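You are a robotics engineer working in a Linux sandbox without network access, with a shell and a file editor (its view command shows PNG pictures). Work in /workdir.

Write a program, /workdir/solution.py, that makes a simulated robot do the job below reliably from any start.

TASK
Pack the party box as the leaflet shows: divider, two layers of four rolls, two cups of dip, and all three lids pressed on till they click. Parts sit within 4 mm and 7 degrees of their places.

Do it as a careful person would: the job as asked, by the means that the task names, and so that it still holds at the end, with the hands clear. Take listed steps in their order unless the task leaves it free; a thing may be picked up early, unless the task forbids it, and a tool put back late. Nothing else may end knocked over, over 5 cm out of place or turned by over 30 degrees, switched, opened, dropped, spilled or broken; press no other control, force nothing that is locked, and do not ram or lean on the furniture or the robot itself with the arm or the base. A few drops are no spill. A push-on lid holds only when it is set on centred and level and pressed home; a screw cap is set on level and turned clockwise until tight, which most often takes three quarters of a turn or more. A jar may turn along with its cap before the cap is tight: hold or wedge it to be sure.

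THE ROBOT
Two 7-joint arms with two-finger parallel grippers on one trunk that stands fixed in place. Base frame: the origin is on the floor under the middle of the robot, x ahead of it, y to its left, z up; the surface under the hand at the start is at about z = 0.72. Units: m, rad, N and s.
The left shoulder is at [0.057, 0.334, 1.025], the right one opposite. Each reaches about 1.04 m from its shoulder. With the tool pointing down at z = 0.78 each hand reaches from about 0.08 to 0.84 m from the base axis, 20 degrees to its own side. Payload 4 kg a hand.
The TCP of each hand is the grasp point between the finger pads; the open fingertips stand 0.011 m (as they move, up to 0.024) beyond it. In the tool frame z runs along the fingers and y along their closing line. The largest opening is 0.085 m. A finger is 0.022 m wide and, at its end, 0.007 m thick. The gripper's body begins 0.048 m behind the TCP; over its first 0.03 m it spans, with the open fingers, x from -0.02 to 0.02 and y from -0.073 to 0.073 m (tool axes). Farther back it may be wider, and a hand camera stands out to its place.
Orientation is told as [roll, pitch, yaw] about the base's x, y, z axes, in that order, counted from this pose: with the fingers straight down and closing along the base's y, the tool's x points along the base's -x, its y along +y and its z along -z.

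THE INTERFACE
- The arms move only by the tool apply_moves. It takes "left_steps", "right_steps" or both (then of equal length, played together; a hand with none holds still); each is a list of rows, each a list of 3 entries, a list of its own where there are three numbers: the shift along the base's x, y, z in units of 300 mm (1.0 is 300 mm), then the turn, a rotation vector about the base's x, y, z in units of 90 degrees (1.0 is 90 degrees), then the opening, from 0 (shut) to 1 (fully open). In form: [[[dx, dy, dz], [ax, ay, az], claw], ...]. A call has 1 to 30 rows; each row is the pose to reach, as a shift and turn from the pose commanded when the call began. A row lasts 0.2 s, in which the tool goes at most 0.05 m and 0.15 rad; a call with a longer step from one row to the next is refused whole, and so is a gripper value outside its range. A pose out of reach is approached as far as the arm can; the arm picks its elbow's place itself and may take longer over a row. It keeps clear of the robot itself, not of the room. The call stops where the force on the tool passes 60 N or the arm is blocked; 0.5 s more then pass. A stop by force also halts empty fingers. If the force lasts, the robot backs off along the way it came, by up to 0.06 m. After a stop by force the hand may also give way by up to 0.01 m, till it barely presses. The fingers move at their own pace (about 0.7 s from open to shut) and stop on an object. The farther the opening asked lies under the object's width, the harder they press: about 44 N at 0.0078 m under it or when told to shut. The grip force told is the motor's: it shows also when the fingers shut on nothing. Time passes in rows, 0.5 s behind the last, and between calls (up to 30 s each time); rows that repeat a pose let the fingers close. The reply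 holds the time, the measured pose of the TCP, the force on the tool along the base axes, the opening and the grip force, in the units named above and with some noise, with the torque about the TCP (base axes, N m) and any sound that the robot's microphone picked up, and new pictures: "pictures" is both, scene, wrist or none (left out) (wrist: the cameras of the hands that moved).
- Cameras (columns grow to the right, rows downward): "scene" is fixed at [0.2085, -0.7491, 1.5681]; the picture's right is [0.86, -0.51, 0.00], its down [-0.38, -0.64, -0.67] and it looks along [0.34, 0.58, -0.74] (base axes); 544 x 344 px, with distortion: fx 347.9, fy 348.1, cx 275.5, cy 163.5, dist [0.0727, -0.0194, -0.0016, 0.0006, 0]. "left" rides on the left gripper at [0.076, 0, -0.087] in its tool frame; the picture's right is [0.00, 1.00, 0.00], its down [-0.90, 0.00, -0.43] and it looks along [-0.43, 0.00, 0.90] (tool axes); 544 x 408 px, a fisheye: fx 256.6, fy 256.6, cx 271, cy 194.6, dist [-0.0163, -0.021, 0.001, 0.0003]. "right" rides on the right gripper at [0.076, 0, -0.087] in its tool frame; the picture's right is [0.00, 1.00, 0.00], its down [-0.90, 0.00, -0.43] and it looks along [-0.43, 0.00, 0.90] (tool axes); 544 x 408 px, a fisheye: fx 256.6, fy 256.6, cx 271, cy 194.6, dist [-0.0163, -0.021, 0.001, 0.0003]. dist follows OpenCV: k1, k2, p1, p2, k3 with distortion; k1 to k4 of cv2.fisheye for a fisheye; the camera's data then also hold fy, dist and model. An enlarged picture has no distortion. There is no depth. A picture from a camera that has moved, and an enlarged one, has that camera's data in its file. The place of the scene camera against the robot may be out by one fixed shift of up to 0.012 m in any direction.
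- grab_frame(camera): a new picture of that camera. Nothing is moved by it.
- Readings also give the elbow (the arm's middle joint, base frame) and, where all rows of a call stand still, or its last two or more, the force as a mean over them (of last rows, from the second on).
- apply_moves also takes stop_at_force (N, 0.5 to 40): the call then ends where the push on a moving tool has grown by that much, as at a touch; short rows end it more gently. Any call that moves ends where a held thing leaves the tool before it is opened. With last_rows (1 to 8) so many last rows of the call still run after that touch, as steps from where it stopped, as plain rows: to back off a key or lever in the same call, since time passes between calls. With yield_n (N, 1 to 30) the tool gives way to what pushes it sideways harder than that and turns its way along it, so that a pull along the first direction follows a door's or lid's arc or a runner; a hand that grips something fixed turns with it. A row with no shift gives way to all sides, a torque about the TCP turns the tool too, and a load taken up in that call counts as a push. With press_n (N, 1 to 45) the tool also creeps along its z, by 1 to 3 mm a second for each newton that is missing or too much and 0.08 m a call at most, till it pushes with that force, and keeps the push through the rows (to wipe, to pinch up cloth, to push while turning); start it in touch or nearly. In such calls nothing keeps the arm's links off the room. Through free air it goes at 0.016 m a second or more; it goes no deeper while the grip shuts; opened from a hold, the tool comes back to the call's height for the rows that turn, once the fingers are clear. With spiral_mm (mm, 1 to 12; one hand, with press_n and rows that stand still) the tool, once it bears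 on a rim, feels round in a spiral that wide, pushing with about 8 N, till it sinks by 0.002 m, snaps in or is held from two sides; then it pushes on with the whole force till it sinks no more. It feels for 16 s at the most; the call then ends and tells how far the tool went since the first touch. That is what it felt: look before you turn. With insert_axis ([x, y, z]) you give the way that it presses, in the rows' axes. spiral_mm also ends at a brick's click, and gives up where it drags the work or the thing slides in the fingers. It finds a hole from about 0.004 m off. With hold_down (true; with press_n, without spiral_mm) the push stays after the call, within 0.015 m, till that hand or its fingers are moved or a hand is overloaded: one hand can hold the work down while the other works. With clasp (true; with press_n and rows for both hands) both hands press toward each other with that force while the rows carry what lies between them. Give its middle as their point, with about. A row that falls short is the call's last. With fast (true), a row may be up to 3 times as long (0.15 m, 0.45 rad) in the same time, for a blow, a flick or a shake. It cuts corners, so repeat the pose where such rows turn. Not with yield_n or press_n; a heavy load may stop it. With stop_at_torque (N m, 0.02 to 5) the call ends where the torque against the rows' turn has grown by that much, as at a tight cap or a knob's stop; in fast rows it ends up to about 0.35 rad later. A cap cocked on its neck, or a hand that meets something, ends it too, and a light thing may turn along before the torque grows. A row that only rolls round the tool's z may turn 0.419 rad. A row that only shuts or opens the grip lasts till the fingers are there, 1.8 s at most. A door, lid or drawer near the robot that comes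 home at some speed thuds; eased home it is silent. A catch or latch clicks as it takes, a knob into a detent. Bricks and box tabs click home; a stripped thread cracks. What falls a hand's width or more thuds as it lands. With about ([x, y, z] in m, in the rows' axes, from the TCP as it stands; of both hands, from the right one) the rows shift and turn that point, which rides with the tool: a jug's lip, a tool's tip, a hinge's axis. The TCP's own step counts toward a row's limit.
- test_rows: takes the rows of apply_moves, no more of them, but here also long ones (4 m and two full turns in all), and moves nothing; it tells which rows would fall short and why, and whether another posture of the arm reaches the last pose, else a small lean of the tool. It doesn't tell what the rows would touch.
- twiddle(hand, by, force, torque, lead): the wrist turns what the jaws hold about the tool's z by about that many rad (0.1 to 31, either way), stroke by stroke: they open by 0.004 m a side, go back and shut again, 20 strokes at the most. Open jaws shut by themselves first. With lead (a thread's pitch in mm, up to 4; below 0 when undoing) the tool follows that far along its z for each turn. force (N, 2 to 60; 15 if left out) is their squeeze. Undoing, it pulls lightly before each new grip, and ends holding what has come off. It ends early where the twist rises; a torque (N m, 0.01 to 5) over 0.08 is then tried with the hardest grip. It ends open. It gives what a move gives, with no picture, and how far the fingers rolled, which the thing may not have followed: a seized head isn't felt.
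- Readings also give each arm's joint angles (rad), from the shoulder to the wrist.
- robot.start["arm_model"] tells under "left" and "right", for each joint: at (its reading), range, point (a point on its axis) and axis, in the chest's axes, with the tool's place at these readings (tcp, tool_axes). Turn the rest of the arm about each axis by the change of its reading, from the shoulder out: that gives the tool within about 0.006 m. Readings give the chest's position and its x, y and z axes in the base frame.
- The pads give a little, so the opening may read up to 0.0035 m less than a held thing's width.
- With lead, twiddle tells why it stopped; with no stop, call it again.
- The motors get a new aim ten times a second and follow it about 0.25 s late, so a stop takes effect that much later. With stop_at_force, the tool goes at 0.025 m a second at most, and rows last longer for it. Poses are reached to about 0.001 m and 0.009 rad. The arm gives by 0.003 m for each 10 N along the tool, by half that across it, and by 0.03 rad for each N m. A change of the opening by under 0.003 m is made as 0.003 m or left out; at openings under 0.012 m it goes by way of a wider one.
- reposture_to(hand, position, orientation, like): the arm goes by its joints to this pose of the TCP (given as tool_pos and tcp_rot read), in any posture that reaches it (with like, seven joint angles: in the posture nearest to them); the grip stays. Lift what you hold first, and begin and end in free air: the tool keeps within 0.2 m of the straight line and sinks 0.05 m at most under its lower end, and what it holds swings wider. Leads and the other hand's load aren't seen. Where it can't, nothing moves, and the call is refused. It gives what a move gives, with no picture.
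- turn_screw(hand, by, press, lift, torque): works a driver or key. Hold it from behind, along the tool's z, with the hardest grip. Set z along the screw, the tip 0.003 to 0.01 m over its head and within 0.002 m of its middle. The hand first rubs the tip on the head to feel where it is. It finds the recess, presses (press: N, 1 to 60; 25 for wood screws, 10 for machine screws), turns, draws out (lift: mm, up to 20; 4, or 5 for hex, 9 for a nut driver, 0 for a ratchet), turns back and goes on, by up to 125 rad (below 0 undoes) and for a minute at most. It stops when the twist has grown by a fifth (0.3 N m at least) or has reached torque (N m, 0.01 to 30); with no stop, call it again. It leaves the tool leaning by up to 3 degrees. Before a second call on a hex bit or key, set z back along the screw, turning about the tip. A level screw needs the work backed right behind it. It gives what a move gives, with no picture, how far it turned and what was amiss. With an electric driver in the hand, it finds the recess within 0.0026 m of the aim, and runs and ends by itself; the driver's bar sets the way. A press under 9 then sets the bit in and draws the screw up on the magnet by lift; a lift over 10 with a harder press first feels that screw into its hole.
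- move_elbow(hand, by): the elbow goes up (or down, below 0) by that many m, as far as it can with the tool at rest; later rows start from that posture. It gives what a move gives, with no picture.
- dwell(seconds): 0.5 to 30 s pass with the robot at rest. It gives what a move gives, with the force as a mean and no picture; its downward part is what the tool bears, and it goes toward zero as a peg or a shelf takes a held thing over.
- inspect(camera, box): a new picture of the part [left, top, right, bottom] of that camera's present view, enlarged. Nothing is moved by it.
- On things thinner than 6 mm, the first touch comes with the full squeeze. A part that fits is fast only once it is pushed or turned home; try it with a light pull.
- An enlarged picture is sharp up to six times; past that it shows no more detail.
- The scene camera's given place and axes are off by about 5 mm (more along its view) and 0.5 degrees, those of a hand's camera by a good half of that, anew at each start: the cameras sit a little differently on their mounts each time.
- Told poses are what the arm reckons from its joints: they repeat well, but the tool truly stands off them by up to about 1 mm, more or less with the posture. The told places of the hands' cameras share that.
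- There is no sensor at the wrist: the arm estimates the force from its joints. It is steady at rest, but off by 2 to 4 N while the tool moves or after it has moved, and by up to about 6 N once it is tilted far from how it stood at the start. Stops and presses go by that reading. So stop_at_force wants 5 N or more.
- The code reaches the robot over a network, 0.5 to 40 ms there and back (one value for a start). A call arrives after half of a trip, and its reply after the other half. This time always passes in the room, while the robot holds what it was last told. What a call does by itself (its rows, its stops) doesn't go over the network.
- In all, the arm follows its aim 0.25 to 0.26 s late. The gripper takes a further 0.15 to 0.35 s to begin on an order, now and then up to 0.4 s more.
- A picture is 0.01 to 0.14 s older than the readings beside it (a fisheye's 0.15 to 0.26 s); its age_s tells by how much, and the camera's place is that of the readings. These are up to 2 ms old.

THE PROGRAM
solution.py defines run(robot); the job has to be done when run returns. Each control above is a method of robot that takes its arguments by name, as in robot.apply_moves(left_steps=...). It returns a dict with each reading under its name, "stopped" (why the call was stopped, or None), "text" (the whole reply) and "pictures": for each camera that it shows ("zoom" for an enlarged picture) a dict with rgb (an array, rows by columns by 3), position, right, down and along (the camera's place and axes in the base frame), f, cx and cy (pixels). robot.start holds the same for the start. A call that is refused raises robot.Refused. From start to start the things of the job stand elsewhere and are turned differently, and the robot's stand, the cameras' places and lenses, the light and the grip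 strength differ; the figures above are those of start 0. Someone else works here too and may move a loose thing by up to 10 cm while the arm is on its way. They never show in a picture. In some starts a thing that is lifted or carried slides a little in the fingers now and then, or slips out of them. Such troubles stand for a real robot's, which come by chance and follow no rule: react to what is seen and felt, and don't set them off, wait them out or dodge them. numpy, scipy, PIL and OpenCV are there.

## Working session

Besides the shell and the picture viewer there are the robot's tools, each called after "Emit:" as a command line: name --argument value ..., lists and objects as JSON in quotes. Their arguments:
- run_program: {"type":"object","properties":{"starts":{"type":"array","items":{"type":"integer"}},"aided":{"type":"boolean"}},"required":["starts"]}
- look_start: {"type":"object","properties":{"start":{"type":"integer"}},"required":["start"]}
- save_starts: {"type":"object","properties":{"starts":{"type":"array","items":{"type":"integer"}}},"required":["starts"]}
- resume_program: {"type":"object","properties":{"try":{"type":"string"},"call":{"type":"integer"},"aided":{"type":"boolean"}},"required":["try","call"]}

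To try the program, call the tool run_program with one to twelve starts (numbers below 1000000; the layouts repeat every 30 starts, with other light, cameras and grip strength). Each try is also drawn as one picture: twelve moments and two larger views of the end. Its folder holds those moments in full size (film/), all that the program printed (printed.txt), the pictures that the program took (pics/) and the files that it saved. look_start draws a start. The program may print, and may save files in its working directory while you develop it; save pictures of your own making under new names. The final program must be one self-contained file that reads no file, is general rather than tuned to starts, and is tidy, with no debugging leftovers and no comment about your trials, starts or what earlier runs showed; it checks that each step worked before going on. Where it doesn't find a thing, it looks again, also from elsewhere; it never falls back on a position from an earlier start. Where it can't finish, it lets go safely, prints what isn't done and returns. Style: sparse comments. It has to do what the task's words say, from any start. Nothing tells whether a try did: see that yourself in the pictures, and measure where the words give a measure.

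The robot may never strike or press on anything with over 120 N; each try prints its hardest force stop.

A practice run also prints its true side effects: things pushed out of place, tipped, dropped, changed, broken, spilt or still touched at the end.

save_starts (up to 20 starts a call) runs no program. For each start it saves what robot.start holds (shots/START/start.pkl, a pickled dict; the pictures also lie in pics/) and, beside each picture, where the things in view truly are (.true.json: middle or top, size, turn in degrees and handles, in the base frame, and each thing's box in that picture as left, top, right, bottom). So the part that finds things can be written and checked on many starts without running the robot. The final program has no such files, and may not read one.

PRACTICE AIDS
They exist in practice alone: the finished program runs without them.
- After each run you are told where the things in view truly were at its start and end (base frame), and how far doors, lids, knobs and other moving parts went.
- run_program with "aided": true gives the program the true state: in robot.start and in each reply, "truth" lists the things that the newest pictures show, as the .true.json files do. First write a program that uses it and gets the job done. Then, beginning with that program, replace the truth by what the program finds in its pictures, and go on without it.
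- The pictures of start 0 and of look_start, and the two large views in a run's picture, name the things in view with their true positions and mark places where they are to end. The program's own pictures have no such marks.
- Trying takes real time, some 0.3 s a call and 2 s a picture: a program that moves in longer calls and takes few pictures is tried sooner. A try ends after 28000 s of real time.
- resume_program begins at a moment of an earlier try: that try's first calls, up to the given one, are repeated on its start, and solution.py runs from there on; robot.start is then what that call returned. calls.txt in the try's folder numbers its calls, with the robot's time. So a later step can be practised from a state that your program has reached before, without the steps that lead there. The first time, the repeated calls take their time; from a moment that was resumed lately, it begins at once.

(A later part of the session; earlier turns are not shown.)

```bash
cd /workdir; wc -l dev/src/*; cat dev/src/1core.py
```

```text
  342 dev/src/1core.py
  175 dev/src/2fit.py
  212 dev/src/3shapes.py
  755 dev/src/4job.py
 1484 total
"""Packs the party box in the leaflet's order, measuring everything with the hand cameras."""
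import cv2
import numpy as np
from scipy.fft import fft2, ifft2
from scipy.ndimage import gaussian_filter, gaussian_filter1d, map_coordinates, maximum_filter
from scipy.optimize import least_squares
from scipy.spatial.transform import Rotation as Rot

MM = 0.001
DEG = np.pi / 180
X, Y, Z = np.eye(3)

TABLE = 0.72
FLOOR = TABLE + 4 * MM
RIM = TABLE + 62 * MM

FULL = 85.3 * MM
WRIST = 0.309
NEAREST, REACH = 0.28, 0.72
CAMERA = np.array([0.076, 0, -0.087])
MOUNT_PLAY = np.r_[14 * MM, 14 * MM, 25 * MM, np.full(3, 2 * DEG)]
DOWN = Rot.from_euler('y', np.pi)


class Trouble(Exception):
    """The job cannot go on."""


class Missing(Trouble):
    """A part is not to be seen in the box."""


class Slip(Exception):
    """The part is no longer in the hand."""


def unit(v):
    return v / np.linalg.norm(v, axis=-1, keepdims=True)


def heading(angle):
    return np.array([np.cos(angle), np.sin(angle), 0])


def wrap(angle, period=np.pi):
    return (angle + period / 2) % period - period / 2


def level(point, z):
    return np.array([point[0], point[1], z])


def apart(a, b):
    return np.hypot(a[0] - b[0], a[1] - b[1])


def tips(opening):
    """How far the fingertips stand beyond the TCP."""
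    return np.sqrt(0.0575 ** 2 - (0.037 - (FULL - opening) / 2) ** 2) - 0.033


def turned(yaw, lean=(0, 0, 0)):
    return Rot.from_rotvec(lean) * Rot.from_rotvec(yaw * Z)


def handy(yaw):
    """This yaw or its opposite, whichever keeps the hand's camera off the robot's side."""
    return 160 * DEG + wrap(yaw - 160 * DEG)


class Pose:
    """Place of a thing: position, yaw, and a lean about the base's x and y."""

    def __init__(self, at, yaw=0.0, lean=(0.0, 0.0, 0.0)):
        self.at, self.yaw, self.lean = np.array(at, float), yaw, np.array(lean, float)
        self.score = self.shown = 0.0
        self.rot = turned(yaw, lean)
        self.tilt = np.linalg.norm(lean)

    merit = property(lambda self: self.score ** 2 * self.shown)

    @classmethod
    def of(cls, at, rot):
        up = rot.apply(Z)
        axis = np.cross(Z, up)
        lean = axis * np.arccos(np.clip(up[2], -1, 1)) / max(np.linalg.norm(axis), 1e-12)
        return cls(at, (Rot.from_rotvec(-lean) * rot).as_rotvec()[2], lean)

    def __call__(self, local):
        return self.at + self.rot.apply(local)

    def local(self, point):
        return self.rot.inv().apply(point - self.at)

    def moved(self, by):
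        return Pose(self.at + by, self.yaw, self.lean)


class View:
    """A picture with its camera, corrected for the way the camera sits on its mount."""

    def __init__(self, picture, arm):
        self.picture = picture
        self.rgb = picture['rgb'].astype(np.float32)
        u, _, vt = np.linalg.svd(np.array([picture['right'], picture['down'], picture['along']]).T)
        self.told_axes = u @ vt
        self.focal = np.array([picture['f'], picture.get('fy', picture['f'])])
        self.centre = np.array([picture['cx'], picture['cy']]) - 0.5
        self.fisheye = picture.get('model') == 'fisheye'
        self.hand, self.opening = Pose.of(arm.pos, arm.rot), arm.width
        self.load = arm.load and (arm.carried(), arm.load.bulk)
        self.mount(arm.mount)

    def mount(self, error):
        self.eye = self.picture['position'] + self.told_axes @ error[:3]
        self.axes = self.told_axes @ Rot.from_rotvec(error[3:]).as_matrix()

    def project(self, points):
        c = (points - self.eye) @ self.axes
        if not self.fisheye:
            return c[..., :2] / np.maximum(c[..., 2:], 1e-6) * self.focal + self.centre
        r = np.maximum(np.linalg.norm(c[..., :2], axis=-1, keepdims=True), 1e-9)
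        t = np.arctan2(r, c[..., 2:])
        return c[..., :2] / r * t * np.polyval(np.r_[self.picture['dist'][::-1], 1], t * t) * self.focal + self.centre

    def pixel(self, points):
        return np.median(np.linalg.norm(points - self.eye, axis=-1)) / self.focal[0]

    def hides(self, frame, blocks, points):
        eye, ray = frame.local(self.eye), (points - self.eye) @ frame.rot.as_matrix() + 1e-9
        hidden = False
        for low, high in blocks:
            a, b = (low - eye) / ray, (high - eye) / ray
            enter, leave = np.minimum(a, b).max(-1), np.maximum(a, b).min(-1)
            hidden = hidden | (enter < leave) & (0 < leave) & (leave < 0.97)
        return hidden

    def sees(self, points):
        """Whether points lie in the picture and not behind the hand or its load."""
        uv = self.project(points)
        rows, cols = self.rgb.shape[:2]
        ok = (uv > 3).all(-1) & (uv[..., 0] < cols - 4) & (uv[..., 1] < rows - 4)
        ok &= unit(points - self.eye) @ self.axes[:, 2] > np.cos(60 * DEG)
        w, t = self.opening / 2, -tips(self.opening)
        blocks = [((-0.038, -0.045, 0.06), (0.04, 0.045, 0.3)), ((-0.02, -0.075, 0.048), (0.02, 0.075, 0.08))]
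        for s in (-1, 1):
            blocks += [((-0.0125, s * (w - 0.001), t - 0.001), (0.0125, s * (w + 0.015), t + 0.039)),
                       ((-0.02, s * min(w + 0.002, 0.02), t + 0.038), (0.02, s * (w + 0.036), 0.05))]
        ok &= ~self.hides(self.hand, blocks, points)
        if self.load:
            ok &= ~self.hides(*self.load, points)
        return ok

    def sample(self, image, points):
        uv = self.project(points)
        return map_coordinates(image, [uv[..., 1], uv[..., 0]], order=1, mode='nearest')

    def colour(self, points):
        """The median shares of red, green and blue at these points."""
        rgb = np.stack([self.sample(self.rgb[..., i], points) for i in range(3)], -1)
        return np.median(rgb / (rgb.sum(-1, keepdims=True) + 15), 0)


PARKS = {side: (np.array([0.48, y, 1.28]), turned(np.pi, -40 * DEG * Y))
         for side, y in (('left', 0.36), ('right', -0.5))}


class Arm:
    def __init__(self, robot, side):
        self.robot, self.side, self.reply = robot, side, robot.start
        self.model = robot.start['arm_model'][side]
        self.chest = np.array(robot.start['chest position'])
        self.shoulder = self.chest + self.model['point'][1]
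        self.mount = np.zeros(6)
        self.opening = FULL
        self.load = self.grasp = self.source = None
        self.clicks = 0

    def read(self, name):
        return np.array(self.reply[f'{self.side}_{name}'])

    pos = property(lambda self: self.read('tool_pos'))
    rot = property(lambda self: Rot.from_euler('xyz', self.read('tcp_rot')))
    width = property(lambda self: float(self.read('gripper_width')))
    squeeze = property(lambda self: float(self.read('gripper_force')))

    def tool_at(self, joints):
        p, r = np.array(self.model['tcp']), Rot.from_matrix(np.array(self.model['tool_axes']).T)
        for i in range(6, -1, -1):
            turn = Rot.from_rotvec(np.array(self.model['axis'][i]) * (joints[i] - self.model['at'][i]))
            p, r = self.model['point'][i] + turn.apply(p - self.model['point'][i]), turn * r
        return p + self.chest, r * DOWN.inv()

    def stretch(self, p, r):
        return np.linalg.norm(p + WRIST * r.apply(Z) - self.shoulder)

    def strain(self, targets, pitch=0.0, margin=0.0):
        """By how much the worst of these poses is too far from the shoulder, or too near."""
        spans = [self.stretch(t.at, t.rot * Rot.from_rotvec(pitch * Y)) for t in targets]
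        return max(max(spans) - REACH + margin, NEAREST + margin - min(spans), 0)

    def pitch(self, targets):
        """The least turn about the closing line with which the hand reaches all these poses."""
        return min(np.arange(-24, 25, 2) * DEG, key=lambda angle: 100 * self.strain(targets, angle) + abs(angle))

    def posture(self, p, r):
        """Goes to a pose with the elbow up and the wrist in the middle of its range."""
        def miss(joints):
            a, b = self.tool_at(joints)
            return np.r_[a - p, 0.3 * (b * r.inv()).as_rotvec(), 0.002 * joints[2]]
        like = least_squares(miss, [0, 0.6, 0, 1.4, 0, 1.1, 0]).x
        self.raise_elbow()
        log('posture', self.side, self.read('joint angles'), self.read('elbow'))
        self.reply = self.robot.reposture_to(hand=self.side, position=[float(a) for a in p],
                                             orientation=r.as_euler('xyz').tolist(), like=like.tolist())
        log('posture', self.side, self.read('joint angles'), self.read('elbow'), np.round(like, 2), self.reply['stopped'])
        self.unhindered()

    def unhindered(self):
        if self.reply['stopped']:
            raise Trouble(f'the {self.side} arm was {self.reply["stopped"]}')

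    def raise_elbow(self):
        """Keeps the elbow up, away from whatever stands beside the table."""
        axis = unit(self.pos + WRIST * self.rot.apply(Z) - self.shoulder)
        out = self.read('elbow') - self.shoulder
        out -= (out @ axis) * axis
        sag = np.linalg.norm(out) * np.hypot(*axis[:2]) - out[2]
        if sag > 10 * MM:
            self.reply = self.robot.move_elbow(hand=self.side, by=float(sag))
            log('  elbow', self.side, round(sag / MM), self.read('joint angles'), self.reply['stopped'])

    def play(self, rows, **options):
        """Plays (shift, turn) rows; tells why they were stopped, if they were."""
        claw = float(np.clip(self.opening / FULL, 0, 1))
        steps = [[(np.asarray(d) / 0.3).tolist(), (np.asarray(t) / (np.pi / 2)).tolist(), claw] for d, t in rows]
        self.reply = self.robot.apply_moves(**{self.side + '_steps': steps}, **options)
        stopped = self.reply['stopped']
        self.clicks += any(word in str(self.reply.get('heard')) for word in ('snap', 'click'))
        log('HEARD', self.reply['heard']) if self.reply.get('heard') else None
        log('STOP', stopped[:110]) if stopped else None
        if stopped and self.load and 'left the tool' in stopped:
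            raise Slip
        return stopped

    def shift(self, by, turn=(0, 0, 0), step=0.035, hold=0, **options):
        by, turn = np.asarray(by, float), np.asarray(turn, float)
        count = int(max(1, np.ceil(np.linalg.norm(by) / step), np.ceil(np.linalg.norm(turn) / 0.14)))
        while count:
            part = min(count, 30 - hold)
            rows = [(by * (i + 1) / count, turn * (i + 1) / count) for i in range(part)]
            by, turn, count = by - rows[-1][0], turn - rows[-1][1], count - part
            stopped = self.play(rows + rows[-1:] * (0 if count else hold), **options)
            if stopped:
                return stopped
        return None

    def go(self, p, r=None, **options):
        if r is None:
            return self.shift(p - self.pos, **options)
        return self.shift(p - self.pos, (r * self.rot.inv()).as_rotvec(), **options)

    def travel(self, p, r, hold=0):
        """Moves in free air: up first, or down last."""
        if self.pos[2] < self.clear() - 3 * MM:
            self.free(level(self.pos, self.clear()), self.rot)
        self.raise_elbow()
        if p[2] < self.clear() - 3 * MM:
            self.free(level(p, self.clear()), r)
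        self.free(p, r, hold)

    def free(self, p, r, hold=0):
        self.go(p, r, hold=hold)
        self.unhindered()
        log('SHORT', self.side, np.round((p - self.pos) / MM), round((r * self.rot.inv()).magnitude() / DEG), self.reply['text'][-200:]) if np.linalg.norm(p - self.pos) > 6 * MM or (r * self.rot.inv()).magnitude() > 3 * DEG else None

    def clear(self):
        """The height of the TCP at which the hand and its load pass over everything."""
        below = self.pos[2] - self.carried().at[2] + self.load.height if self.load else 0
        return RIM + max(50 * MM, below + 14 * MM)

    def settle(self, p, r, within=0.5 * MM, pivot=(0, 0, 0)):
        """Homes in on a pose, judged at a pivot of the hand. Tiny steps are ignored by the arm unless it hops."""
        for _ in range(20):
            miss = p + r.apply(pivot) - self.pos - self.rot.apply(pivot)
            twist = (r * self.rot.inv()).as_rotvec()
            leaning = np.hypot(*twist[:2]) > 0.6 * DEG
            if np.hypot(*miss[:2]) < within and abs(miss[2]) < 0.7 * MM and abs(twist[2]) < within * 10 and not leaning:
                return
            step = miss * (1.0 if np.linalg.norm(miss) > MM else 0.4)
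            turn = twist * (0.7 * leaning, 0.7 * leaning, 0.7)
            back = 0.8 * DEG * Z * (abs(twist[2]) >= within * 10)
            self.play([(step + 2 * MM * Z, turn - back), (step, turn)])

    def wait(self, rows=1, **options):
        return self.play([(np.zeros(3), np.zeros(3))] * rows, **options)

    def grip(self, opening):
        self.opening = opening
        self.wait()

    def hold(self, pose):
        self.grasp = self.rot.inv().apply(pose.at - self.pos), self.rot.inv() * pose.rot

    def carried(self):
        return Pose.of(self.pos + self.rot.apply(self.grasp[0]), self.rot * self.grasp[1])

    def hand_for(self, goal):
        """The pose of the hand at which its load is at the goal."""
        r = goal.rot * self.grasp[1].inv()
        return goal.at - r.apply(self.grasp[0]), r

    def let_go(self, opening):
        self.load = None
        self.grip(opening)

    def park(self):
        self.travel(level(self.pos, max(self.pos[2], RIM + 0.15)), self.rot)
        self.travel(*PARKS[self.side])

    def look(self, point, height, yaw=np.pi, ahead=0.03, side=0.0, tilt=0.0):
        """A picture from above a point, leaning as far as the reach demands."""
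        axis = np.cross(Z, unit(level(self.shoulder - point, 0)))
        for lean in np.arange(0, 46, 3) * DEG:
            r = Rot.from_rotvec(axis * lean) * turned(yaw, -tilt * Y)
            p = point + (r * DOWN).apply(np.array([ahead, side, -height]) - CAMERA)
            p[2] = max(p[2], self.clear() - 10 * MM + 0.05 * lean)
            if self.stretch(p, r) < REACH:
                break
        self.travel(p, r, hold=4)
        return self.view()

    def view(self):
        return View(self.robot.grab_frame(camera=self.side)['pictures'][self.side], self)

    def zoom(self, wide, points):
        """An enlarged picture of these points, from the pose at which `wide` was taken."""
        uv = wide.project(points)
        middle, half = (uv.min(0) + uv.max(0)) / 2, max(np.ptp(uv, axis=0).max() / 2, 20)
        size = np.array(wide.rgb.shape[1::-1]) - 1
        box = np.r_[np.clip(middle - half, 0, size - 20), np.clip(middle + half, 20, size)]
        return View(self.robot.inspect(camera=self.side, box=[int(a) for a in box])['pictures']['zoom'], self)
```

View /workdir/runs/077_start257/film.png

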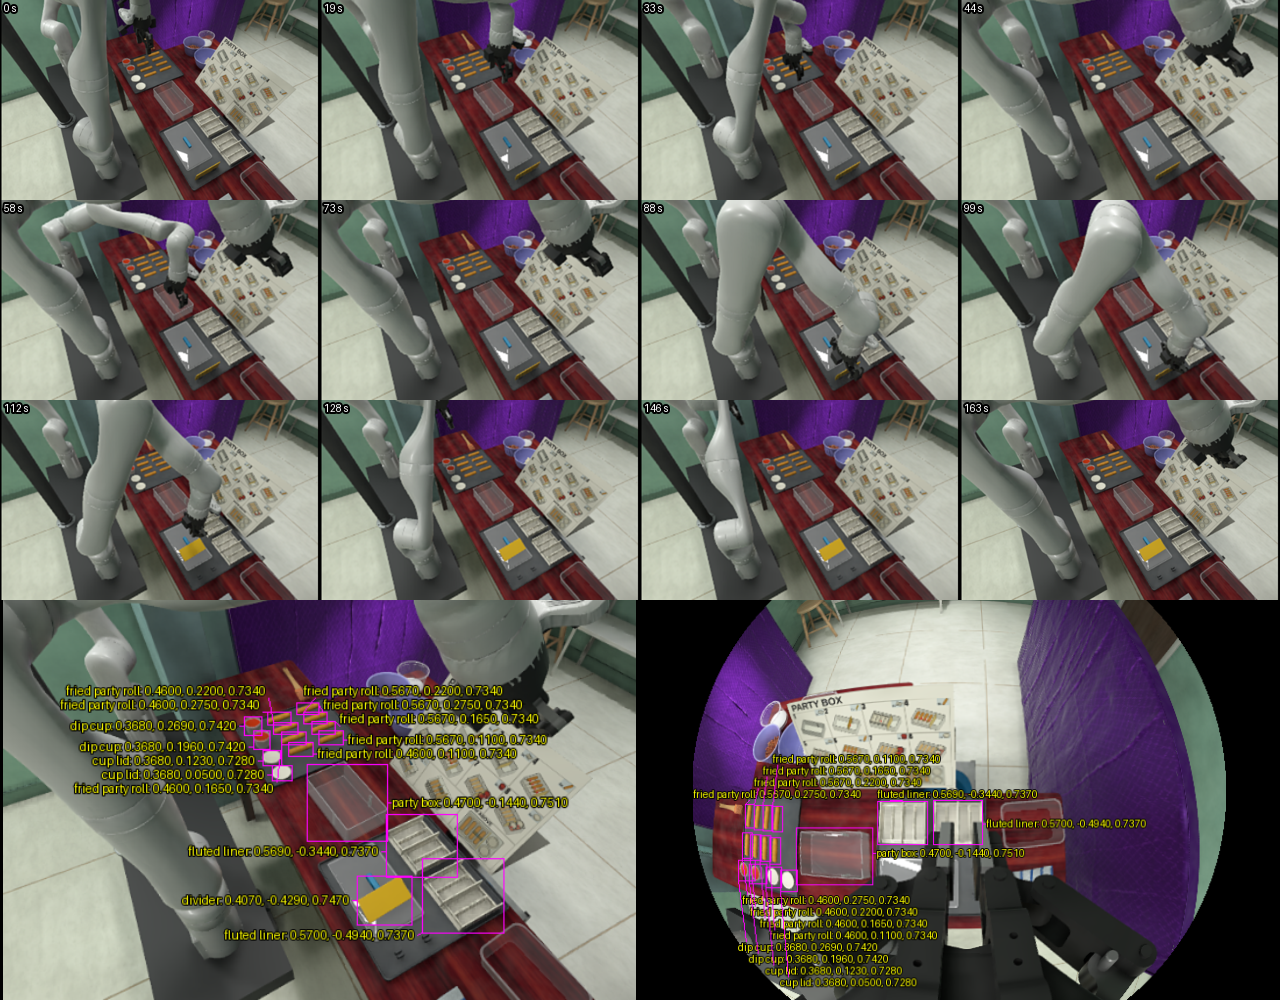

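```bash
cd /workdir; sed -n 1,400p dev/src/4job.py
```

```text
LINER_AT = 35 * MM
FLUTES = (-15.5 * MM, 15.5 * MM, -46.5 * MM, 46.5 * MM)
CUPS_AT = (-68.5 * MM, 29.7 * MM)
SEATED = 4.2 * MM


def around(point, radius):
    return point + radius * np.array([X, -X, Y, -Y])


def fingertips(point, r, opening):
    """The pose of a hand, turned by r, whose fingertips are over this point and reach down to it."""
    return point + r.apply(Z) * tips(opening) + abs(r.apply(X)[2]) * 11 * MM * Z, r


def resting(shape, at, yaw=0.0):
    return Pose(level(at, FLOOR + shape.height), yaw)


def roll_fits(view, place):
    starts = [place.moved(place.rot.apply(X) * x * MM) for x in (0, -8, 8)]
    return [fit([view], Roll, start, 'xya', (4, 2.5, 1.5, 1)) for start in starts]


class Packer:
    def __init__(self, robot):
        self.arms = Arm(robot, 'right'), Arm(robot, 'left')
        self.box, self.rim = None, Box
        self.overview, self.sightings = [], {}
        self.empty, self.coaxed = list(FLUTES), []

    clicks = property(lambda self: sum(arm.clicks for arm in self.arms))

    # Finding things

    def use(self, arm):
        if arm is not self.arm:
            self.arm.park()
            self.arm = arm

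    def spot(self, u, v, z, turn=0.0):
        """A place in the box, with a yaw that suits the hand."""
        return Pose(level(self.box([u, v, 0]), z), handy(self.box.yaw + turn))

    def middle(self):
        return self.box.at if self.box else np.array([0.47, -0.2, TABLE])

    def is_loose(self, shape, pose):
        return shape is Box or (np.abs(self.box.local(pose.at)[:2]) > (0.11, 0.07)).any()

    def survey(self, points):
        self.sightings = {}
        self.overview = [(self.arm.look(level(p, TABLE), 0.44, ahead=0.09, tilt=15 * DEG), p) for p in points]

    def sighted(self, shape):
        if shape not in self.sightings:
            self.sightings[shape] = kept = []
            for view, point in self.overview:
                for pose in detect(view, shape, resting(shape, point).at, 0.3, 16):
                    if self.is_loose(shape, pose) and all(apart(pose.at, other.at) > shape.spacing for other in kept):
                        kept.append(pose)
            kept.sort(key=lambda pose: -pose.score)
            kept[:] = [pose for pose in kept if pose.score > kept[0].score - 0.25]
            log('sighted', shape.name, len(kept), kept)
        return self.sightings[shape]

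    def facing(self, shape, pose):
        """The hand's yaw and lead for a look. A box lid in the hand is held so that it frames the box."""
        if self.arm.load is BoxLid:
            return handy(pose.yaw), CAMERA[0]
        return handy(pose.yaw + np.pi / 2) if shape in (Box, BoxLid) else np.pi, 0.03

    def examine(self, shape, guess):
        """Looks closely at a thing and follows it if it was moved. Gives its pose and the picture."""
        height = 0.19
        for _ in range(5):
            view = self.arm.look(guess.at, height, *self.facing(shape, guess))
            pose = fit([view], shape, guess, shape.free, (6, 3, 1.5, 1))
            if not shape.is_at(view, pose) or pose.score < 0.9:
                found = detect(view, shape, guess.at, 0.17, guesses=[pose])
                found = [p for p in found if self.is_loose(shape, p) or not self.is_loose(shape, guess)]
                found = [p for p in found if p.merit > 0.5 * found[0].merit]
                log('search', shape.name, height, pose, found)
                pose = min(found, key=lambda p: apart(p.at, guess.at), default=None)
            if pose is None:
                if height > 0.2:
                    break
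                height = 0.34
                continue
            pose = Pose(pose.at, guess.yaw + wrap(pose.yaw - guess.yaw))
            if height < 0.2 and apart(pose.at, guess.at) < 30 * MM:
                return pose, view
            guess, height = pose, 0.19
        return None, None

    def find(self, shape, choose=lambda sightings: sightings[0]):
        sweeps = ([(0, 0)] if shape is Box else [(0, -0.28), (0, 0.3)], [(0.1, -0.4), (0.1, 0), (0.1, 0.4)],
                  [(-0.12, 0.4), (-0.12, 0), (-0.12, -0.4)], None)
        for sweep in sweeps:
            while self.sighted(shape):
                guess = choose(self.sighted(shape))
                self.sighted(shape).remove(guess)
                pose, view = self.examine(shape, guess)
                if pose:
                    return pose, view
            if sweep:
                self.survey([self.middle() + (x, y, 0) for x, y in sweep])
        raise Trouble(f'no {shape.name} to be found')

    def see_box(self):
        pose, view = self.examine(Box, self.box)
        if pose is None:
            self.overview, self.sightings = [], {}
            pose, view = self.find(Box)
        log('box', pose, apart(pose.at, self.box.at) / MM) if apart(pose.at, self.box.at) > 3 * MM else None
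        guess = Pose(level(pose.at, RIM), self.box.yaw + wrap(pose.yaw - self.box.yaw))
        self.box = fit([view], Box, guess, 'xya', (1.5, 1))
        return view

    def calibrate(self, arm):
        """Finds the box and, from seeing it in several ways, how the camera sits on the hand."""
        self.use(arm)
        self.sightings = {Box: [self.box] if self.box else []}
        stands = (180, 0.3, 0), (110, 0.22, 0), (180, 0.2, 0.1), (180, 0.2, -0.1), (250, 0.22, 0), (180, 0.16, 0)
        for x, y in ((0, 0), (0.1, 0.1), (0, 0), (0, -0.25), (0, 0.3), (-0.1, 0), (0, 0)):
            for guess in self.sighted(Box)[:1]:
                views = [arm.look(guess.at, height, yaw * DEG, side=side) for yaw, height, side in stands]
                box = fit(views, Box, Pose(level(guess.at, RIM), guess.yaw), 'xya', (7, 5, 3, 1.5, 0.8), arm.mount)
                scores = [fit([view], Box, box, 'z', (1,)).score for view in views]
                log('mount', arm.side, np.round(arm.mount[:3] / MM, 1), np.round(arm.mount[3:] / DEG, 2), box, np.round(scores, 2))
                if min(scores) > 0.6 and (np.abs(arm.mount) < MOUNT_PLAY).all():
                    ways = [Pose(box.at, box.yaw + turn) for turn in (0, np.pi)]
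                    log('ribs', [[round(Box.ribbed(view, way)) for view in views] for way in ways])
                    self.box = max(ways, key=lambda way: sum(Box.ribbed(view, way) for view in views))
                    return
                arm.mount[:] = 0
            self.survey([self.middle() + (x, y, 0)])
        raise Trouble('the box cannot be seen clearly')

    def prepare(self):
        right, left = self.arms
        left.posture(*PARKS['left'])
        right.posture(np.array([0.42, -0.25, 1.06]), turned(np.pi))
        self.calibrate(right)
        self.calibrate(left)
        self.use(right)
        self.overview, self.sightings = [], {}

    def still_there(self, view):
        box = fit([view], self.rim, self.box, 'xya', (2.5, 1.2, 0.8))
        log('  box', np.round(self.box.local(box.at)[:2] / MM, 2), round((box.yaw - self.box.yaw) / DEG, 2), round(box.score, 2)) if box.score < 0.7 or apart(box.at, self.box.at) > MM else None
        if box.score < 0.45 or apart(box.at, self.box.at) > 2.5 * MM:
            return False
        self.box = box
        return True

    def visit(self, approach):
        """Goes to a pose by the box, anew if the box was moved meanwhile. Gives the picture from there."""
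        for _ in range(4):
            view = approach()
            if self.still_there(view):
                return view
            self.see_box()
        raise Trouble('the box does not stay in its place')

    # Handling things

    def roomy_yaw(self, shape, pose, view):
        """The way to take a round thing for which the fingers come down on the plainest ground."""
        spots = np.array([(x * MM, s * (shape.radius + y * MM), -shape.depth)
                          for s in (-1, 1) for x in range(-12, 13, 3) for y in range(4, 19, 2)])

        def cost(yaw):
            way = Pose(pose.at, yaw)
            tones = np.log(view.sample(view.rgb.sum(-1), way(spots)) + 30).reshape(2, -1)
            return np.ptp(tones, axis=1).sum() + 10 * abs(self.arm.pitch([way])) + 0.1 * abs(yaw - np.pi)
        return min(np.arange(90, 271, 15) * DEG, key=cost)

    def fetch(self, shape, goal):
        """Finds a part, with the arm that best reaches both it and its goal."""
        def choose(sightings):
            def effort(choice):
                arm, pose = choice
                strain = arm.strain([p.moved(0.03 * Z) for p in (pose, goal)], margin=0.02)
                return strain + 0.005 * (arm is not self.arm) + 0.01 * apart(pose.at, goal.at) - 0.1 * pose.score
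            arm, pose = min(((arm, pose) for arm in self.arms for pose in sightings), key=effort)
            self.use(arm)
            return pose
        return self.find(shape, choose)

    def close_on(self, shape):
        """Tells whether the jaws have closed on the part."""
        arm = self.arm
        for opening in shape.openings[1:]:
            arm.grip(opening * MM)
        if shape is Roll:
            # The jaws end a little wider with each grip, then much narrower: only that grip holds a roll.
            before = 0
            for _ in range(10):
                arm.grip(24 * MM)
                arm.grip(19.9 * MM)
                if arm.width < max(before - 0.25 * MM, 19.65 * MM):
                    break
                before = arm.width
            log('grip', arm.width, arm.squeeze)
            return 18 * MM < arm.width < 20.35 * MM
        log('grip', arm.width, arm.squeeze, arm.pos[2], arm.read('wrist_force'))
        return abs(arm.width - shape.width) < max(2 * MM, 0.07 * shape.width) and arm.squeeze > 4

    def pick(self, shape, pose, first, goal):
        """Picks up a part that was seen in the `first` picture."""
        arm = self.arm
        pose = Pose(pose.at, handy(pose.yaw) if 'a' in shape.free else self.roomy_yaw(shape, pose, first))
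        pitch = Rot.from_rotvec(arm.pitch([pose.moved(0.03 * Z), goal.moved(0.04 * Z)]) * Y)
        arm.source, arm.opening = pose, shape.openings[0] * MM
        above = (shape.depth + 25 * MM) * Z

        p, r = fingertips(pose.at - shape.depth * Z, pose.rot * pitch, shape.width)
        arm.travel(p + above, r, hold=3)
        view = arm.view()
        top = fit([first, view], shape, pose, shape.free + 'z', (4, 2, 1.2)).at[2]
        log('  top', round((top - FLOOR - shape.height) / MM, 1))
        top = min((FLOOR + shape.height, TABLE + shape.height, top), key=lambda z: abs(z - top) + 3 * MM * (z == top))
        near = fit([view], shape, Pose(level(pose.at, top), pose.yaw), shape.free, (3, 1.5, 1))
        log('near', shape.name, near, np.round((near.at - pose.at) / MM, 1), 'pitch', round(pitch.as_rotvec()[1] / DEG))
        if apart(near.at, pose.at) > 4 * MM or not confirmed(view, shape, near):
            raise Slip

        arm.source = pose = near
        p, r = fingertips(pose.at - shape.depth * Z, pose.rot * pitch, shape.width)
        arm.go(p + above - 5 * MM * Z, r)
        if arm.go(p, r, step=0.005, stop_at_force=7):
            log('  pick stopped', round((arm.pos[2] - p[2]) / MM, 1))
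            if arm.pos[2] > p[2] + 0.7 * shape.depth:
                raise Slip
            # A finger may stand on a tray's edge, and pass it with the jaws narrower.
            arm.shift(3 * MM * Z)
            arm.grip(shape.openings[1] * MM)
            if arm.go(p, r, step=0.002, stop_at_force=7):
                log('  pick stopped again', round((arm.pos[2] - p[2]) / MM, 1))
                p[2] = max(p[2], arm.pos[2] + MM)
        arm.settle(p, r, 0.8 * MM)
        held = self.close_on(shape)
        if not held and shape is Roll:
            # It may lie against a tray's edge, which was then between the jaws.
            arm.grip(shape.openings[0] * MM)
            arm.settle(p + 6.5 * MM * Z, r, 0.8 * MM)
            held = self.close_on(shape)
        if not held:
            raise Slip
        arm.load = shape
        arm.hold(pose if shape.width > 15 * MM else Pose.of(pose.at, arm.rot * pitch.inv()))
        self.rise()

    def regard(self, view, zoom=False):
        """Measures how the load sits in the hand."""
        arm, expected = self.arm, self.arm.carried()
        shape = IN_HAND.get(arm.load, arm.load)
        pose = max((fit([view], shape, expected, shape.loose, reaches) for reaches in ((1, 0.6), (3, 2, 1.2, 0.8))),
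                   key=lambda p: p.score)
        sinks = 'z' in shape.loose
        if pose.score < (0.75 if sinks else 0.55):
            starts = [expected.moved(expected.rot.apply([x, 0, z]) * MM) for x in (-6, 0, 6) for z in {0, -5 * sinks}]
            poses = [fit([view], shape, start, shape.loose, (4, 2, 1.2, 0.8)) for start in starts]
            pose = max([pose] + poses, key=lambda p: p.score - 10 * np.linalg.norm(p.at - expected.at))
        if pose.score < 0.45:
            log('not in hand', pose)
            raise Slip
        if zoom:
            view = arm.zoom(view, around(pose.at - shape.height / 2 * Z, shape.size + 6 * MM))
            pose = fit([view], shape, pose, shape.loose, (1, 0.6, 0.4))
        log('held', shape.name, np.round(expected.local(pose.at) / MM, 1), np.round((expected.rot.inv() * pose.rot).as_rotvec() / DEG, 1), round(pose.score, 2)) if pose.score < 0.75 or np.linalg.norm(expected.local(pose.at)) > 1.5 * MM else None
        arm.hold(pose)
        return view

    def hover(self, goal, z, turn=0.0):
        """The load over its goal, with its bottom at this height."""
        return Pose(level(goal.at, z + self.arm.load.height), goal.yaw + turn)

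    def over(self, goal, z):
        """The load over its goal, with the fingertips at this height."""
        p, r = self.arm.hand_for(goal)
        lowest = min((p + r.apply([x, 0, -tips(self.arm.width)]))[2] for x in (-11 * MM, 11 * MM))
        return goal.moved((z - lowest) * Z)

    def bring(self, aim, gap=5 * MM):
        """Carries the load over its place, a gap above the rim."""
        def approach():
            arm.travel(*arm.hand_for(self.hover(aim(), RIM + gap)), hold=3)
            return arm.view()

        arm = self.arm
        if arm.load is not Roll:
            self.regard(self.see_box())
        return self.visit(approach)

    def home_in(self, goal, within):
        arm = self.arm
        p, r = arm.hand_for(goal)
        arm.settle(p, r, within, r.inv().apply(goal.at - arm.load.height * Z - p))

    def lower(self, goal, within=2.5 * MM):
        """Lowers the load until it stands on something. Tells whether that is at its goal."""
        arm = self.arm
        arm.shift((goal.at[2] - 1.5 * MM - arm.carried().at[2]) * Z, step=0.003, stop_at_force=8)
        log('lowered', round((arm.carried().at[2] - goal.at[2]) / MM, 1), arm.read('wrist_force'), bool(arm.reply['stopped']))
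        return arm.carried().at[2] < goal.at[2] + within

    def rise(self):
        self.arm.go(level(self.arm.pos, self.arm.clear()), step=0.02)

    def release(self, opening):
        self.arm.let_go(opening)
        self.rise()

    def poise(self, point, yaw):
        """Holds the shut fingertips just over a point in the box. Tells whether the box has stayed."""
        arm = self.arm
        arm.opening = 0.0
        p, r = fingertips(point, turned(yaw) * Rot.from_rotvec(arm.pitch([Pose(point + tips(0) * Z, yaw)]) * Y), 0)
        arm.travel(p + 25 * MM * Z, r, hold=3)
        if not self.still_there(arm.view()):
            return False
        arm.go(p + 4 * MM * Z, r, step=0.01, stop_at_force=8)
        if not arm.reply['stopped']:
            arm.settle(p + 4 * MM * Z, r, 0.7 * MM)
        return True

    def nudge(self, point, way, yaw=None, depth=4 * MM, bear=0.0):
        """Slides a thing by a light touch on its top. A stop takes the push off; `bear` restores it."""
        arm = self.arm
        if self.poise(point, handy(np.arctan2(way[1], way[0]) + np.pi / 2) if yaw is None else yaw):
            stopped = arm.shift(-(4 * MM + depth) * Z, step=0.0006, stop_at_force=6)
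            log('  nudge', np.round(self.box.rot.inv().apply(way)[:2] / MM, 1), 'touch', round((arm.pos[2] - tips(0) - point[2]) / MM, 1), bool(arm.reply['stopped']), arm.read('wrist_force'))
            if stopped and bear:
                arm.shift(-bear * Z)
                log('   bear', round((arm.pos[2] - tips(0) - point[2]) / MM, 1), arm.read('wrist_force'))
            p0 = arm.pos  #dev
            arm.shift(way, step=0.0008)
            log('   went', np.round(self.box.rot.inv().apply(arm.pos - p0) / MM, 1), np.round(self.box.rot.inv().apply(arm.read('wrist_force')), 1))
        self.rise()

    def push(self, point, yaw):
        """Presses on a lid until it clicks, or as hard as any lid could need."""
        arm, clicks = self.arm, self.arm.clicks
        if self.poise(point, yaw):
            lowest = arm.pos[2] - 12 * MM
            while arm.clicks == clicks and arm.read('wrist_force')[2] < 51 and arm.pos[2] > lowest:
                if arm.shift(-2.5 * MM * Z, step=0.0013, hold=1):
                    break
            log('  push', round((arm.pos[2] - lowest) / MM - 8, 1), arm.read('wrist_force'), arm.clicks > clicks)
        self.rise()

    def attempt(self, shape, aim, place, secure):
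        """Takes a part, places it and makes sure of it; again if it was moved away, slipped or went astray."""
        astray = None
        for _ in range(10):
            try:
                pose, view = astray or self.fetch(shape, aim())
                self.pick(shape, pose, view, aim())
                place()
            except Slip:
                arm = self.arm
                log('SLIP', shape.name, arm.pos, bool(arm.load))
                print(f'The {shape.name}', 'slipped from the hand.' if arm.load else 'has to be taken anew.')
                last = arm.carried() if arm.load else arm.source
                self.release(max(arm.opening, shape.openings[1] * MM))
                if self.is_loose(shape, last):
                    astray, self.sightings[shape] = None, [resting(shape, last.at, last.yaw)]
                    continue
            try:
                astray = secure()
            except Missing:
                log('MISSING', shape.name)
                astray = self.fetch(shape, aim())
            if not astray:
                return
            print(f'The {shape.name} is not in its place and is taken anew.')
        raise Trouble(f'the {shape.name} could not be put in its place')

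    def stray(self, shape, aim, free):
        """A part that does not sit in its place, with the picture of it."""
        view, goal = self.see_box(), aim()
        pose = fit([view], shape, goal, free, (4, 2.5, 1.5, 1))
        log('CHECK', shape.name, np.round(self.box.local(pose.at) / MM, 1), np.round((goal.rot.inv() * pose.rot).as_rotvec() / DEG, 1), round(pose.score, 2))
        if pose.score < 0.5:
            raise Missing(f'the {shape.name} is not in its place')
        if apart(pose.at, goal.at) > 3.2 * MM or abs(pose.at[2] - goal.at[2]) > 3.2 * MM or pose.tilt > 3 * DEG:
            return pose, view
        return None

    def put_back(self):
        """Sets the load down where it was taken."""
        arm = self.arm
        try:
            if arm.load:
                opening = arm.load.openings[0] * MM
```

```bash
cd /workdir; sed -n 400,760p dev/src/4job.py
```

```text
                opening = arm.load.openings[0] * MM
                arm.travel(*arm.hand_for(arm.source.moved(20 * MM * Z)))
                self.home_in(arm.source.moved(20 * MM * Z), 0.5 * MM)
                self.lower(arm.source.moved(1.5 * MM * Z))
                self.release(opening)
        except Slip:
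            self.release(arm.opening + 8 * MM)

    def start_over(self):
        """A part that will not go in may sit badly in the fingers, so it is taken anew."""
        self.put_back()
        raise Slip

    # The leaflet's steps

    def divider(self):
        def aim():
            return self.spot(Box.slot, 0, FLOOR + Divider.height, np.pi / 2)

        def enter(offsets):
            """Turned a little it passes rim and ribs, and the floor tells how far it has slid in the fingers."""
            arm, low = self.arm, RIM + Box.ribs + 9 * MM
            self.regard(self.bring(aim, 12 * MM))
            arm.go(*arm.hand_for(self.hover(aim(), RIM + 12 * MM, 20 * DEG)))
            if not self.lower(aim(), 16 * MM):
                return False
            standing = arm.carried()
            arm.hold(standing.moved((aim().at[2] - standing.at[2]) * Z))
            arm.go(*arm.hand_for(self.hover(aim(), low, 20 * DEG)), step=0.01)
            arm.go(*arm.hand_for(self.hover(aim(), low)))
            for near, far in offsets:
                arm.wait(2)
                view = arm.view()
                if not self.still_there(view) or not self.still_there(self.regard(view, zoom=True)):
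                    break
                goal = aim()
                lengthwise = goal.local(arm.carried().at)[0]
                goal = Pose(goal([lengthwise, (near + far) / 2, 0]), goal.yaw + (far - near) / 0.118)
                self.home_in(self.hover(goal, low), 0.25 * MM)
                stopped = arm.shift(-15 * MM * Z, step=0.0012, stop_at_force=6)
                log('  try', near / MM, far / MM, round(arm.carried().at[2]*1e3-54, 1), 'STOP' if stopped else 'in')
                if not stopped and self.lower(goal, 12 * MM):
                    return True
                arm.shift((low + Divider.height - arm.carried().at[2]) * Z)
            return False

        def slide_in():
            """Feels for the slot, more widely with the end that the camera does not see."""
            ends = [(near, near + skew) for near in (0, 0.4, -0.4) for skew in (0, 0.5, -0.5, 1, -1, 1.5, -1.5)]
            ends.sort(key=lambda end: np.hypot(1.5 * end[0], end[1] - end[0]))
            for i in range(0, len(ends), 5):
                if enter(np.array([(0, 0)] + ends[i:i + 5]) * MM):
                    return self.release(15 * MM)
                self.rise()
            self.start_over()

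        self.attempt(Divider, aim, slide_in, lambda: self.stray(Divider, aim, 'xya'))

    def liner_spot(self, layer):
        return self.spot(LINER_AT, 0, FLOOR + layer * Liner.height, np.pi / 2)

    def flute(self, layer, u):
        return self.spot(LINER_AT + u, 0, FLOOR + layer * Liner.height - 14 * MM, np.pi / 2)

    def liner(self, layer):
        def aim():
            return self.liner_spot(layer)

        def set_in():
            for _ in range(3):
                self.regard(self.bring(aim))
                self.home_in(self.hover(aim(), RIM + 3 * MM), 0.5 * MM)
                if self.lower(aim(), 3.5 * MM):
                    return self.release(15 * MM)
                self.rise()
            self.start_over()

        self.attempt(Liner, aim, set_in, lambda: self.stray(Liner, aim, 'xyzarp'))
        self.empty = list(FLUTES)

    def coax(self, roll, goal):
        """Nudges a roll toward its place, by one end if it lies askew, and more firmly if it stayed put before."""
        repeats = min(sum(np.linalg.norm(roll.at - at) < 1.2 * MM for at in self.coaxed), 2)
        self.coaxed.append(roll.at)
        askew = wrap(roll.yaw - goal.yaw)
        roll = Pose(roll.at, goal.yaw + askew)
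        points = np.outer((-25 * MM, 25 * MM) if abs(askew) > 5 * DEG else (0,), X)
        point = max(points, key=lambda point: apart(roll(point), goal(point)))
        along, across, _ = point - goal.local(roll(point))
        riding = abs(across) > 7 * MM
        # Pushed across, it rolls and so lags behind the finger.
        across += (4 + repeats) * MM * np.sign(across) * (abs(across) > 2.1 * MM)
        crest = roll(point) + (Roll.height + 4 * MM * riding) * Z
        self.nudge(crest, goal.rot.apply([along, across, 0]), goal.yaw, (2.8 + 0.6 * repeats) * MM, bear=MM)

    def roll(self, layer):
        top = FLOOR + layer * Liner.height

        def flute(u):
            return self.flute(layer, u)

        def aim():
            return flute(self.empty[0])

        def lay():
            """The fingers do not fit in a flute, and they need room from the divider and the wall."""
            arm = self.arm
            self.regard(self.bring(aim))
            room = (26 if layer == 1 else 19.5) * MM
            u = np.clip(LINER_AT + self.empty[0], Box.slot + 1.5 * MM + room, 100.5 * MM - room)
            rebound = layer * MM * (len(self.empty) == len(FLUTES))
            goal = self.over(self.spot(u, -rebound, top, np.pi / 2), top + (1 + layer * 0.7) * MM)
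            self.home_in(Pose(level(goal.at, arm.carried().at[2]), goal.yaw), 0.8 * MM)
            arm.go(*arm.hand_for(goal), step=0.005, stop_at_force=7)
            log('  lay', np.round(self.box.local(arm.carried().at) / MM, 1))
            self.release(24 * MM)

        def newest(view):
            """The roll in the box that is not one of those laid before."""
            def is_new(roll):
                laid = [flute(u) for u in FLUTES if u not in self.empty]
                ray = roll.at - view.eye
                behind = view.eye + ray * (aim().at[2] - view.eye[2]) / ray[2]
                old = any(apart(behind, p.at) < 10 * MM and abs(wrap(roll.yaw - p.yaw)) < 12 * DEG for p in laid)
                return Roll.is_at(view, roll) and not old

            rolls = list(filter(is_new, roll_fits(view, aim())))
            if not rolls:
                planes = [level(flute(0).at, top + z) for z in (-10 * MM, 10 * MM)]
                guesses = [guess for plane in planes for guess in search(view, Roll, plane, 0.08, 10)]
                rolls = list(filter(is_new, (fit([view], Roll, guess, 'xyza', (5, 3, 1.5, 1)) for guess in guesses)))
            return max(rolls, key=lambda roll: roll.score, default=None)

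        def bed():
            for _ in range(7):
                view = self.see_box()
                roll = newest(view)
                if roll is None:
                    raise Missing('a roll is not in its flute')
                log('CHECK', 'roll', np.round(self.box.local(roll.at) / MM, 1), round(wrap(roll.yaw - aim().yaw) / DEG, 1), round(roll.score, 2))
                self.empty.sort(key=lambda u: apart(flute(u).at, roll.at))
                goal = aim()
                askew = abs(wrap(roll.yaw - goal.yaw))
                if askew > 20 * DEG or abs(goal.local(roll.at)[1]) > 17 * MM or roll.at[2] > top:
                    return roll, view
                if roll.at[2] != goal.at[2]:
                    roll = fit([view], Roll, Pose(level(roll.at, goal.at[2]), roll.yaw), 'xya', (3, 1.5, 1))
                if apart(roll.at, goal.at) < 5 * MM and askew < 6 * DEG:
                    self.empty = sorted(self.empty[1:], key=abs)
                    return None
                self.coax(roll, goal)
            raise Trouble('a roll does not lie in its flute')

        self.attempt(Roll, aim, lay, bed)

    def see_layer(self, layer):
        """The rolls of a full layer, and how far their liner has been dragged along."""
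        def from_above():
            spot = self.liner_spot(layer)
            return self.arm.look(spot.at, 0.17, spot.yaw, ahead=0.0)

        for look in (self.see_box, lambda: self.visit(from_above)) * 2:
            view, spot = look(), self.liner_spot(layer)
            rolls = [max(roll_fits(view, self.flute(layer, u)), key=lambda roll: roll.score) for u in FLUTES]
            if all(Roll.is_at(view, roll) for roll in rolls):
                liner = fit([view], Liner, spot, 'xya', (4, 2.5, 1.5, 1))
                log('EVEN', np.round(self.box.rot.inv().apply(liner.at - spot.at)[:2] / MM, 1), round(liner.score, 2), *[f'{np.round(self.box.local(r.at)[:2] / MM - (35 + u / MM, 0), 1)}{r.score:.2f}' for r, u in zip(rolls, FLUTES)])
                for r in rolls: log('CHECK', 'roll', np.round(self.box.local(r.at) / MM, 1), 0, 'even')  #dev
                return rolls, (liner.at - spot.at) * (liner.score > 0.6)
        raise Trouble('a roll is not to be seen in its flute')

    def even_out(self, layer):
        """Nudges whatever lies worst until the liner is in its place, and the rolls are in theirs in box and liner."""
        def miss(roll, goal):
            offsets = [apart(roll.at, goal.at + side * drift / 2) for side in (-1, 1)]
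            return max(*offsets, abs(wrap(roll.yaw - goal.yaw)) * 0.5 * MM / DEG)

        for within in np.linspace(2.5, 4, 16) * MM:
            rolls, drift = self.see_layer(layer)
            goals = [self.flute(layer, u).moved(drift / 2) for u in FLUTES]
            worst = max(zip(rolls, goals), key=lambda pair: miss(*pair))
            if np.linalg.norm(drift) > within:
                spot = self.liner_spot(layer)
                self.nudge(spot.at + drift, -drift, spot.yaw, 2.5 * MM, bear=MM)
            elif miss(*worst) > within:
                self.coax(*worst)
            else:
                return
        raise Trouble('the rolls do not stay in their places')

    def cup_spot(self, side, above=0.0):
        return self.spot(CUPS_AT[0], side * CUPS_AT[1], FLOOR + Cup.height + above, np.pi / 2)

    def look_at_cup(self, side):
        return self.visit(lambda: self.arm.look(self.cup_spot(side).at, 0.15, self.cup_spot(side).yaw, ahead=0.0))

    def see_cup(self, side):
        view, spot = self.look_at_cup(side), self.cup_spot(side)
        cup = fit([view], Cup, spot, 'xy', (6, 3, 1.5))
        if not Cup.is_at(view, cup):
            cup = min(detect(view, Cup, spot.at, 0.035), key=lambda p: apart(p.at, spot.at), default=None)
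        if cup is None:
            raise Missing('a cup does not stand in its place')
        return fit([self.arm.zoom(view, around(cup.at, 0.036))], Cup, Pose(cup.at, spot.yaw), 'xy', (1.2, 0.6, 0.4))

    def see_lid(self, side):
        view, spot = self.look_at_cup(side), self.cup_spot(side, SEATED)
        rough = max((fit([view], FineLid, spot.moved(shift), 'xyz', (7, 4, 2)) for shift in around(0, 4 * MM)),
                    key=lambda lid: lid.score - 10 * abs(lid.at[2] - spot.at[2]))
        close = self.arm.zoom(view, around(spot.at, 0.044))
        starts = [Pose(level(rough.at, spot.at[2] + tilt * 25 * MM), spot.yaw, heading(spot.yaw + a) * tilt)
                  for tilt, count in ((0, 1), (8 * DEG, 6), (22 * DEG, 4))
                  for a in np.arange(count) * 2 * np.pi / count]
        lids = [fit([close], FineLid, start, 'xyzrp', (3, 2, 1.2, 0.6)) for start in starts]
        lid = max(lids, key=lambda lid: lid.score and np.exp(-(lid.misses / 0.4) ** 2).mean())
        log('lid', np.round(self.box.local(lid.at) / MM + (0, 0, 22), 1), np.round(self.box.rot.inv().apply(lid.rot.apply(Z))[:2] / DEG, 1), round(lid.score, 2))
        if lid.score < 0.4 or Cup.tinted(close, spot):
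            raise Missing('a lid does not lie on its cup')
        return lid

    def centre(self, side, see, within):
        """Slides a cup by the inner side of its rim or lid until it is in its place."""
        for leeway in np.linspace(-0.5, 1.2, 10).clip(0) * MM:
            pose = see(side)
            miss = level(self.cup_spot(side).at - pose.at, 0)
            u, v, _ = np.abs(self.box.rot.inv().apply(miss))
            log('cup', np.round(self.box.local(pose.at)[:2] / MM, 1), round(pose.score, 2))
            if np.hypot(u, v) < 2.4 * MM + leeway and v < within + leeway:
                return
            inner = pose.at - side * 14 * MM * self.box.rot.apply(Y)
            self.nudge(inner, miss + 0.4 * MM * unit(miss), bear=1.6 * MM + leeway)
        raise Trouble('a cup cannot be set in its place')

    def cup(self, side):
        def aim():
            return self.cup_spot(side)

        def stand():
            """The fingers do not fit beside it in the box, so they let go just over the rim."""
            arm = self.arm
            self.regard(self.bring(aim, 8 * MM), zoom=True)
            goal = self.over(aim(), RIM + 1.2 * MM)
            self.home_in(Pose(level(goal.at, arm.carried().at[2]), goal.yaw), 0.6 * MM)
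            if not arm.go(*arm.hand_for(goal), step=0.005, stop_at_force=8):
                self.home_in(goal, 0.4 * MM)
            log('release', np.round(self.box.local(arm.carried().at - Cup.height * arm.carried().rot.apply(Z)) / MM, 1), np.round(arm.carried().lean[:2] / DEG, 1))
            self.release(55 * MM)

        self.attempt(Cup, aim, stand, lambda: self.centre(side, self.see_cup, 1.3 * MM))

    def cup_lid(self, side):
        cup, clicks = self.cup_spot(side), self.clicks
        cup_in_box = self.box.local(cup.at)

        def approach():
            nonlocal cup
            cup = self.see_cup(side)
            self.arm.travel(*self.arm.hand_for(self.over(cup, RIM + 7.5 * MM)), hold=3)
            return self.arm.view()

        def set_on():
            self.regard(self.see_box(), zoom=True)
            self.regard(self.visit(approach), zoom=True)
            goal = self.over(cup, RIM + 1.5 * MM)
            self.arm.go(*self.arm.hand_for(goal), step=0.004, stop_at_force=8)
            self.home_in(goal, 0.2 * MM)
            cup_in_box[:] = self.box.local(cup.at)
            self.release(60 * MM)

        def seat():
            for _ in range(12):
                lid = self.see_lid(side)
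                miss = level(self.box(cup_in_box) - lid.at, 0)
                if lid.tilt < 2.5 * DEG and lid.at[2] < FLOOR + Cup.height + 6.5 * MM:
                    self.push(lid.at, lid.yaw)
                    if self.clicks > clicks:
                        return self.centre(side, self.see_lid, (1.3 if side < 0 else 2.4) * MM)
                elif 2.5 * DEG <= lid.tilt < 15 * DEG:
                    low = unit(level(lid.rot.apply(Z), 0))
                    self.nudge(lid(11.5 * MM * lid.rot.inv().apply(low)), -low * (np.linalg.norm(miss) + MM))
                else:
                    self.nudge(lid.at + 8 * MM * lid.tilt * Z, miss, depth=16 * MM * lid.tilt + 4 * MM)
            raise Trouble('a cup lid does not click')

        self.attempt(CupLid, lambda: self.cup_spot(side, SEATED), set_on, seat)

    def box_lid(self):
        clicks = self.clicks

        def aim():
            return self.spot(0, 0, RIM + BoxLid.home)

        def set_on():
            nonlocal clicks
            clicks = self.clicks
            for x, y in np.array([(0, 0), (0, 0), (0, 1), (0, -1), (1, 0), (-1, 0)]) * MM:
                self.regard(self.bring(aim, 25 * MM))
                goal = self.hover(aim().moved(self.box.rot.apply([x, y, 0])), RIM + 3 * MM)
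                self.arm.go(*self.arm.hand_for(goal), step=0.01)
                self.home_in(goal, 0.3 * MM)
                if self.lower(aim(), 3.5 * MM):
                    return self.release(30 * MM)
                self.rise()
            self.start_over()

        def press():
            for _ in range(4):
                lid, view = self.examine(BoxLid, aim())
                if lid is None:
                    raise Missing('the lid is not on the box')
                lid = fit([view], BoxLid, lid, 'xyzarp', (4, 2.5, 1.5, 1))
                log('CHECK', 'box lid', np.round(self.box.local(lid.at) / MM, 1), np.round(lid.lean / DEG, 1), round(lid.score, 2))
                if abs(lid.at[2] - aim().at[2]) > 3.5 * MM or lid.tilt > 2 * DEG:
                    break
                if self.clicks > clicks:
                    return None
                self.box, self.rim = Pose(level(lid.at, RIM), self.box.yaw + wrap(lid.yaw - self.box.yaw)), ShutBox
                self.push(aim().at, aim().yaw)
                self.rim = Box
            return lid, view

        self.attempt(BoxLid, aim, set_on, press)

    def steps(self):
        yield 'finding the box', self.prepare, ()
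        yield 'divider', self.divider, ()
        for layer in (1, 2):
            yield f'liner {layer}', self.liner, (layer,)
            for i in range(len(FLUTES)):
                yield f'roll {i + 1} of layer {layer}', self.roll, (layer,)
            yield f'evening out layer {layer}', self.even_out, (layer,)
        for i, side in enumerate((-1, 1)):
            yield f'cup {i + 1}', self.cup, (side,)
        for i, side in enumerate((-1, 1)):
            yield f'cup lid {i + 1}', self.cup_lid, (side,)
        yield 'box lid', self.box_lid, ()


def run(robot):
    packer = Packer(robot)
    steps = list(packer.steps())
    try:
        while steps:
            _, step, arguments = steps[0]
            if skip(steps[0][0]): steps.pop(0); continue  #dev
            log('==', steps[0][0], packer.arm.reply['clock'])
            step(*arguments)
            steps.pop(0)
        print('The box is packed and all three lids clicked.')
    except (Trouble, robot.Refused, ValueError) as trouble:
        print(f'Stopped: {trouble}. Not done:', ', '.join(name for name, _, _ in steps))
    try:
        packer.put_back()
        packer.arm.park()
    except (Trouble, robot.Refused) as trouble:
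        print(f'The arm could not be drawn back: {trouble}')
```

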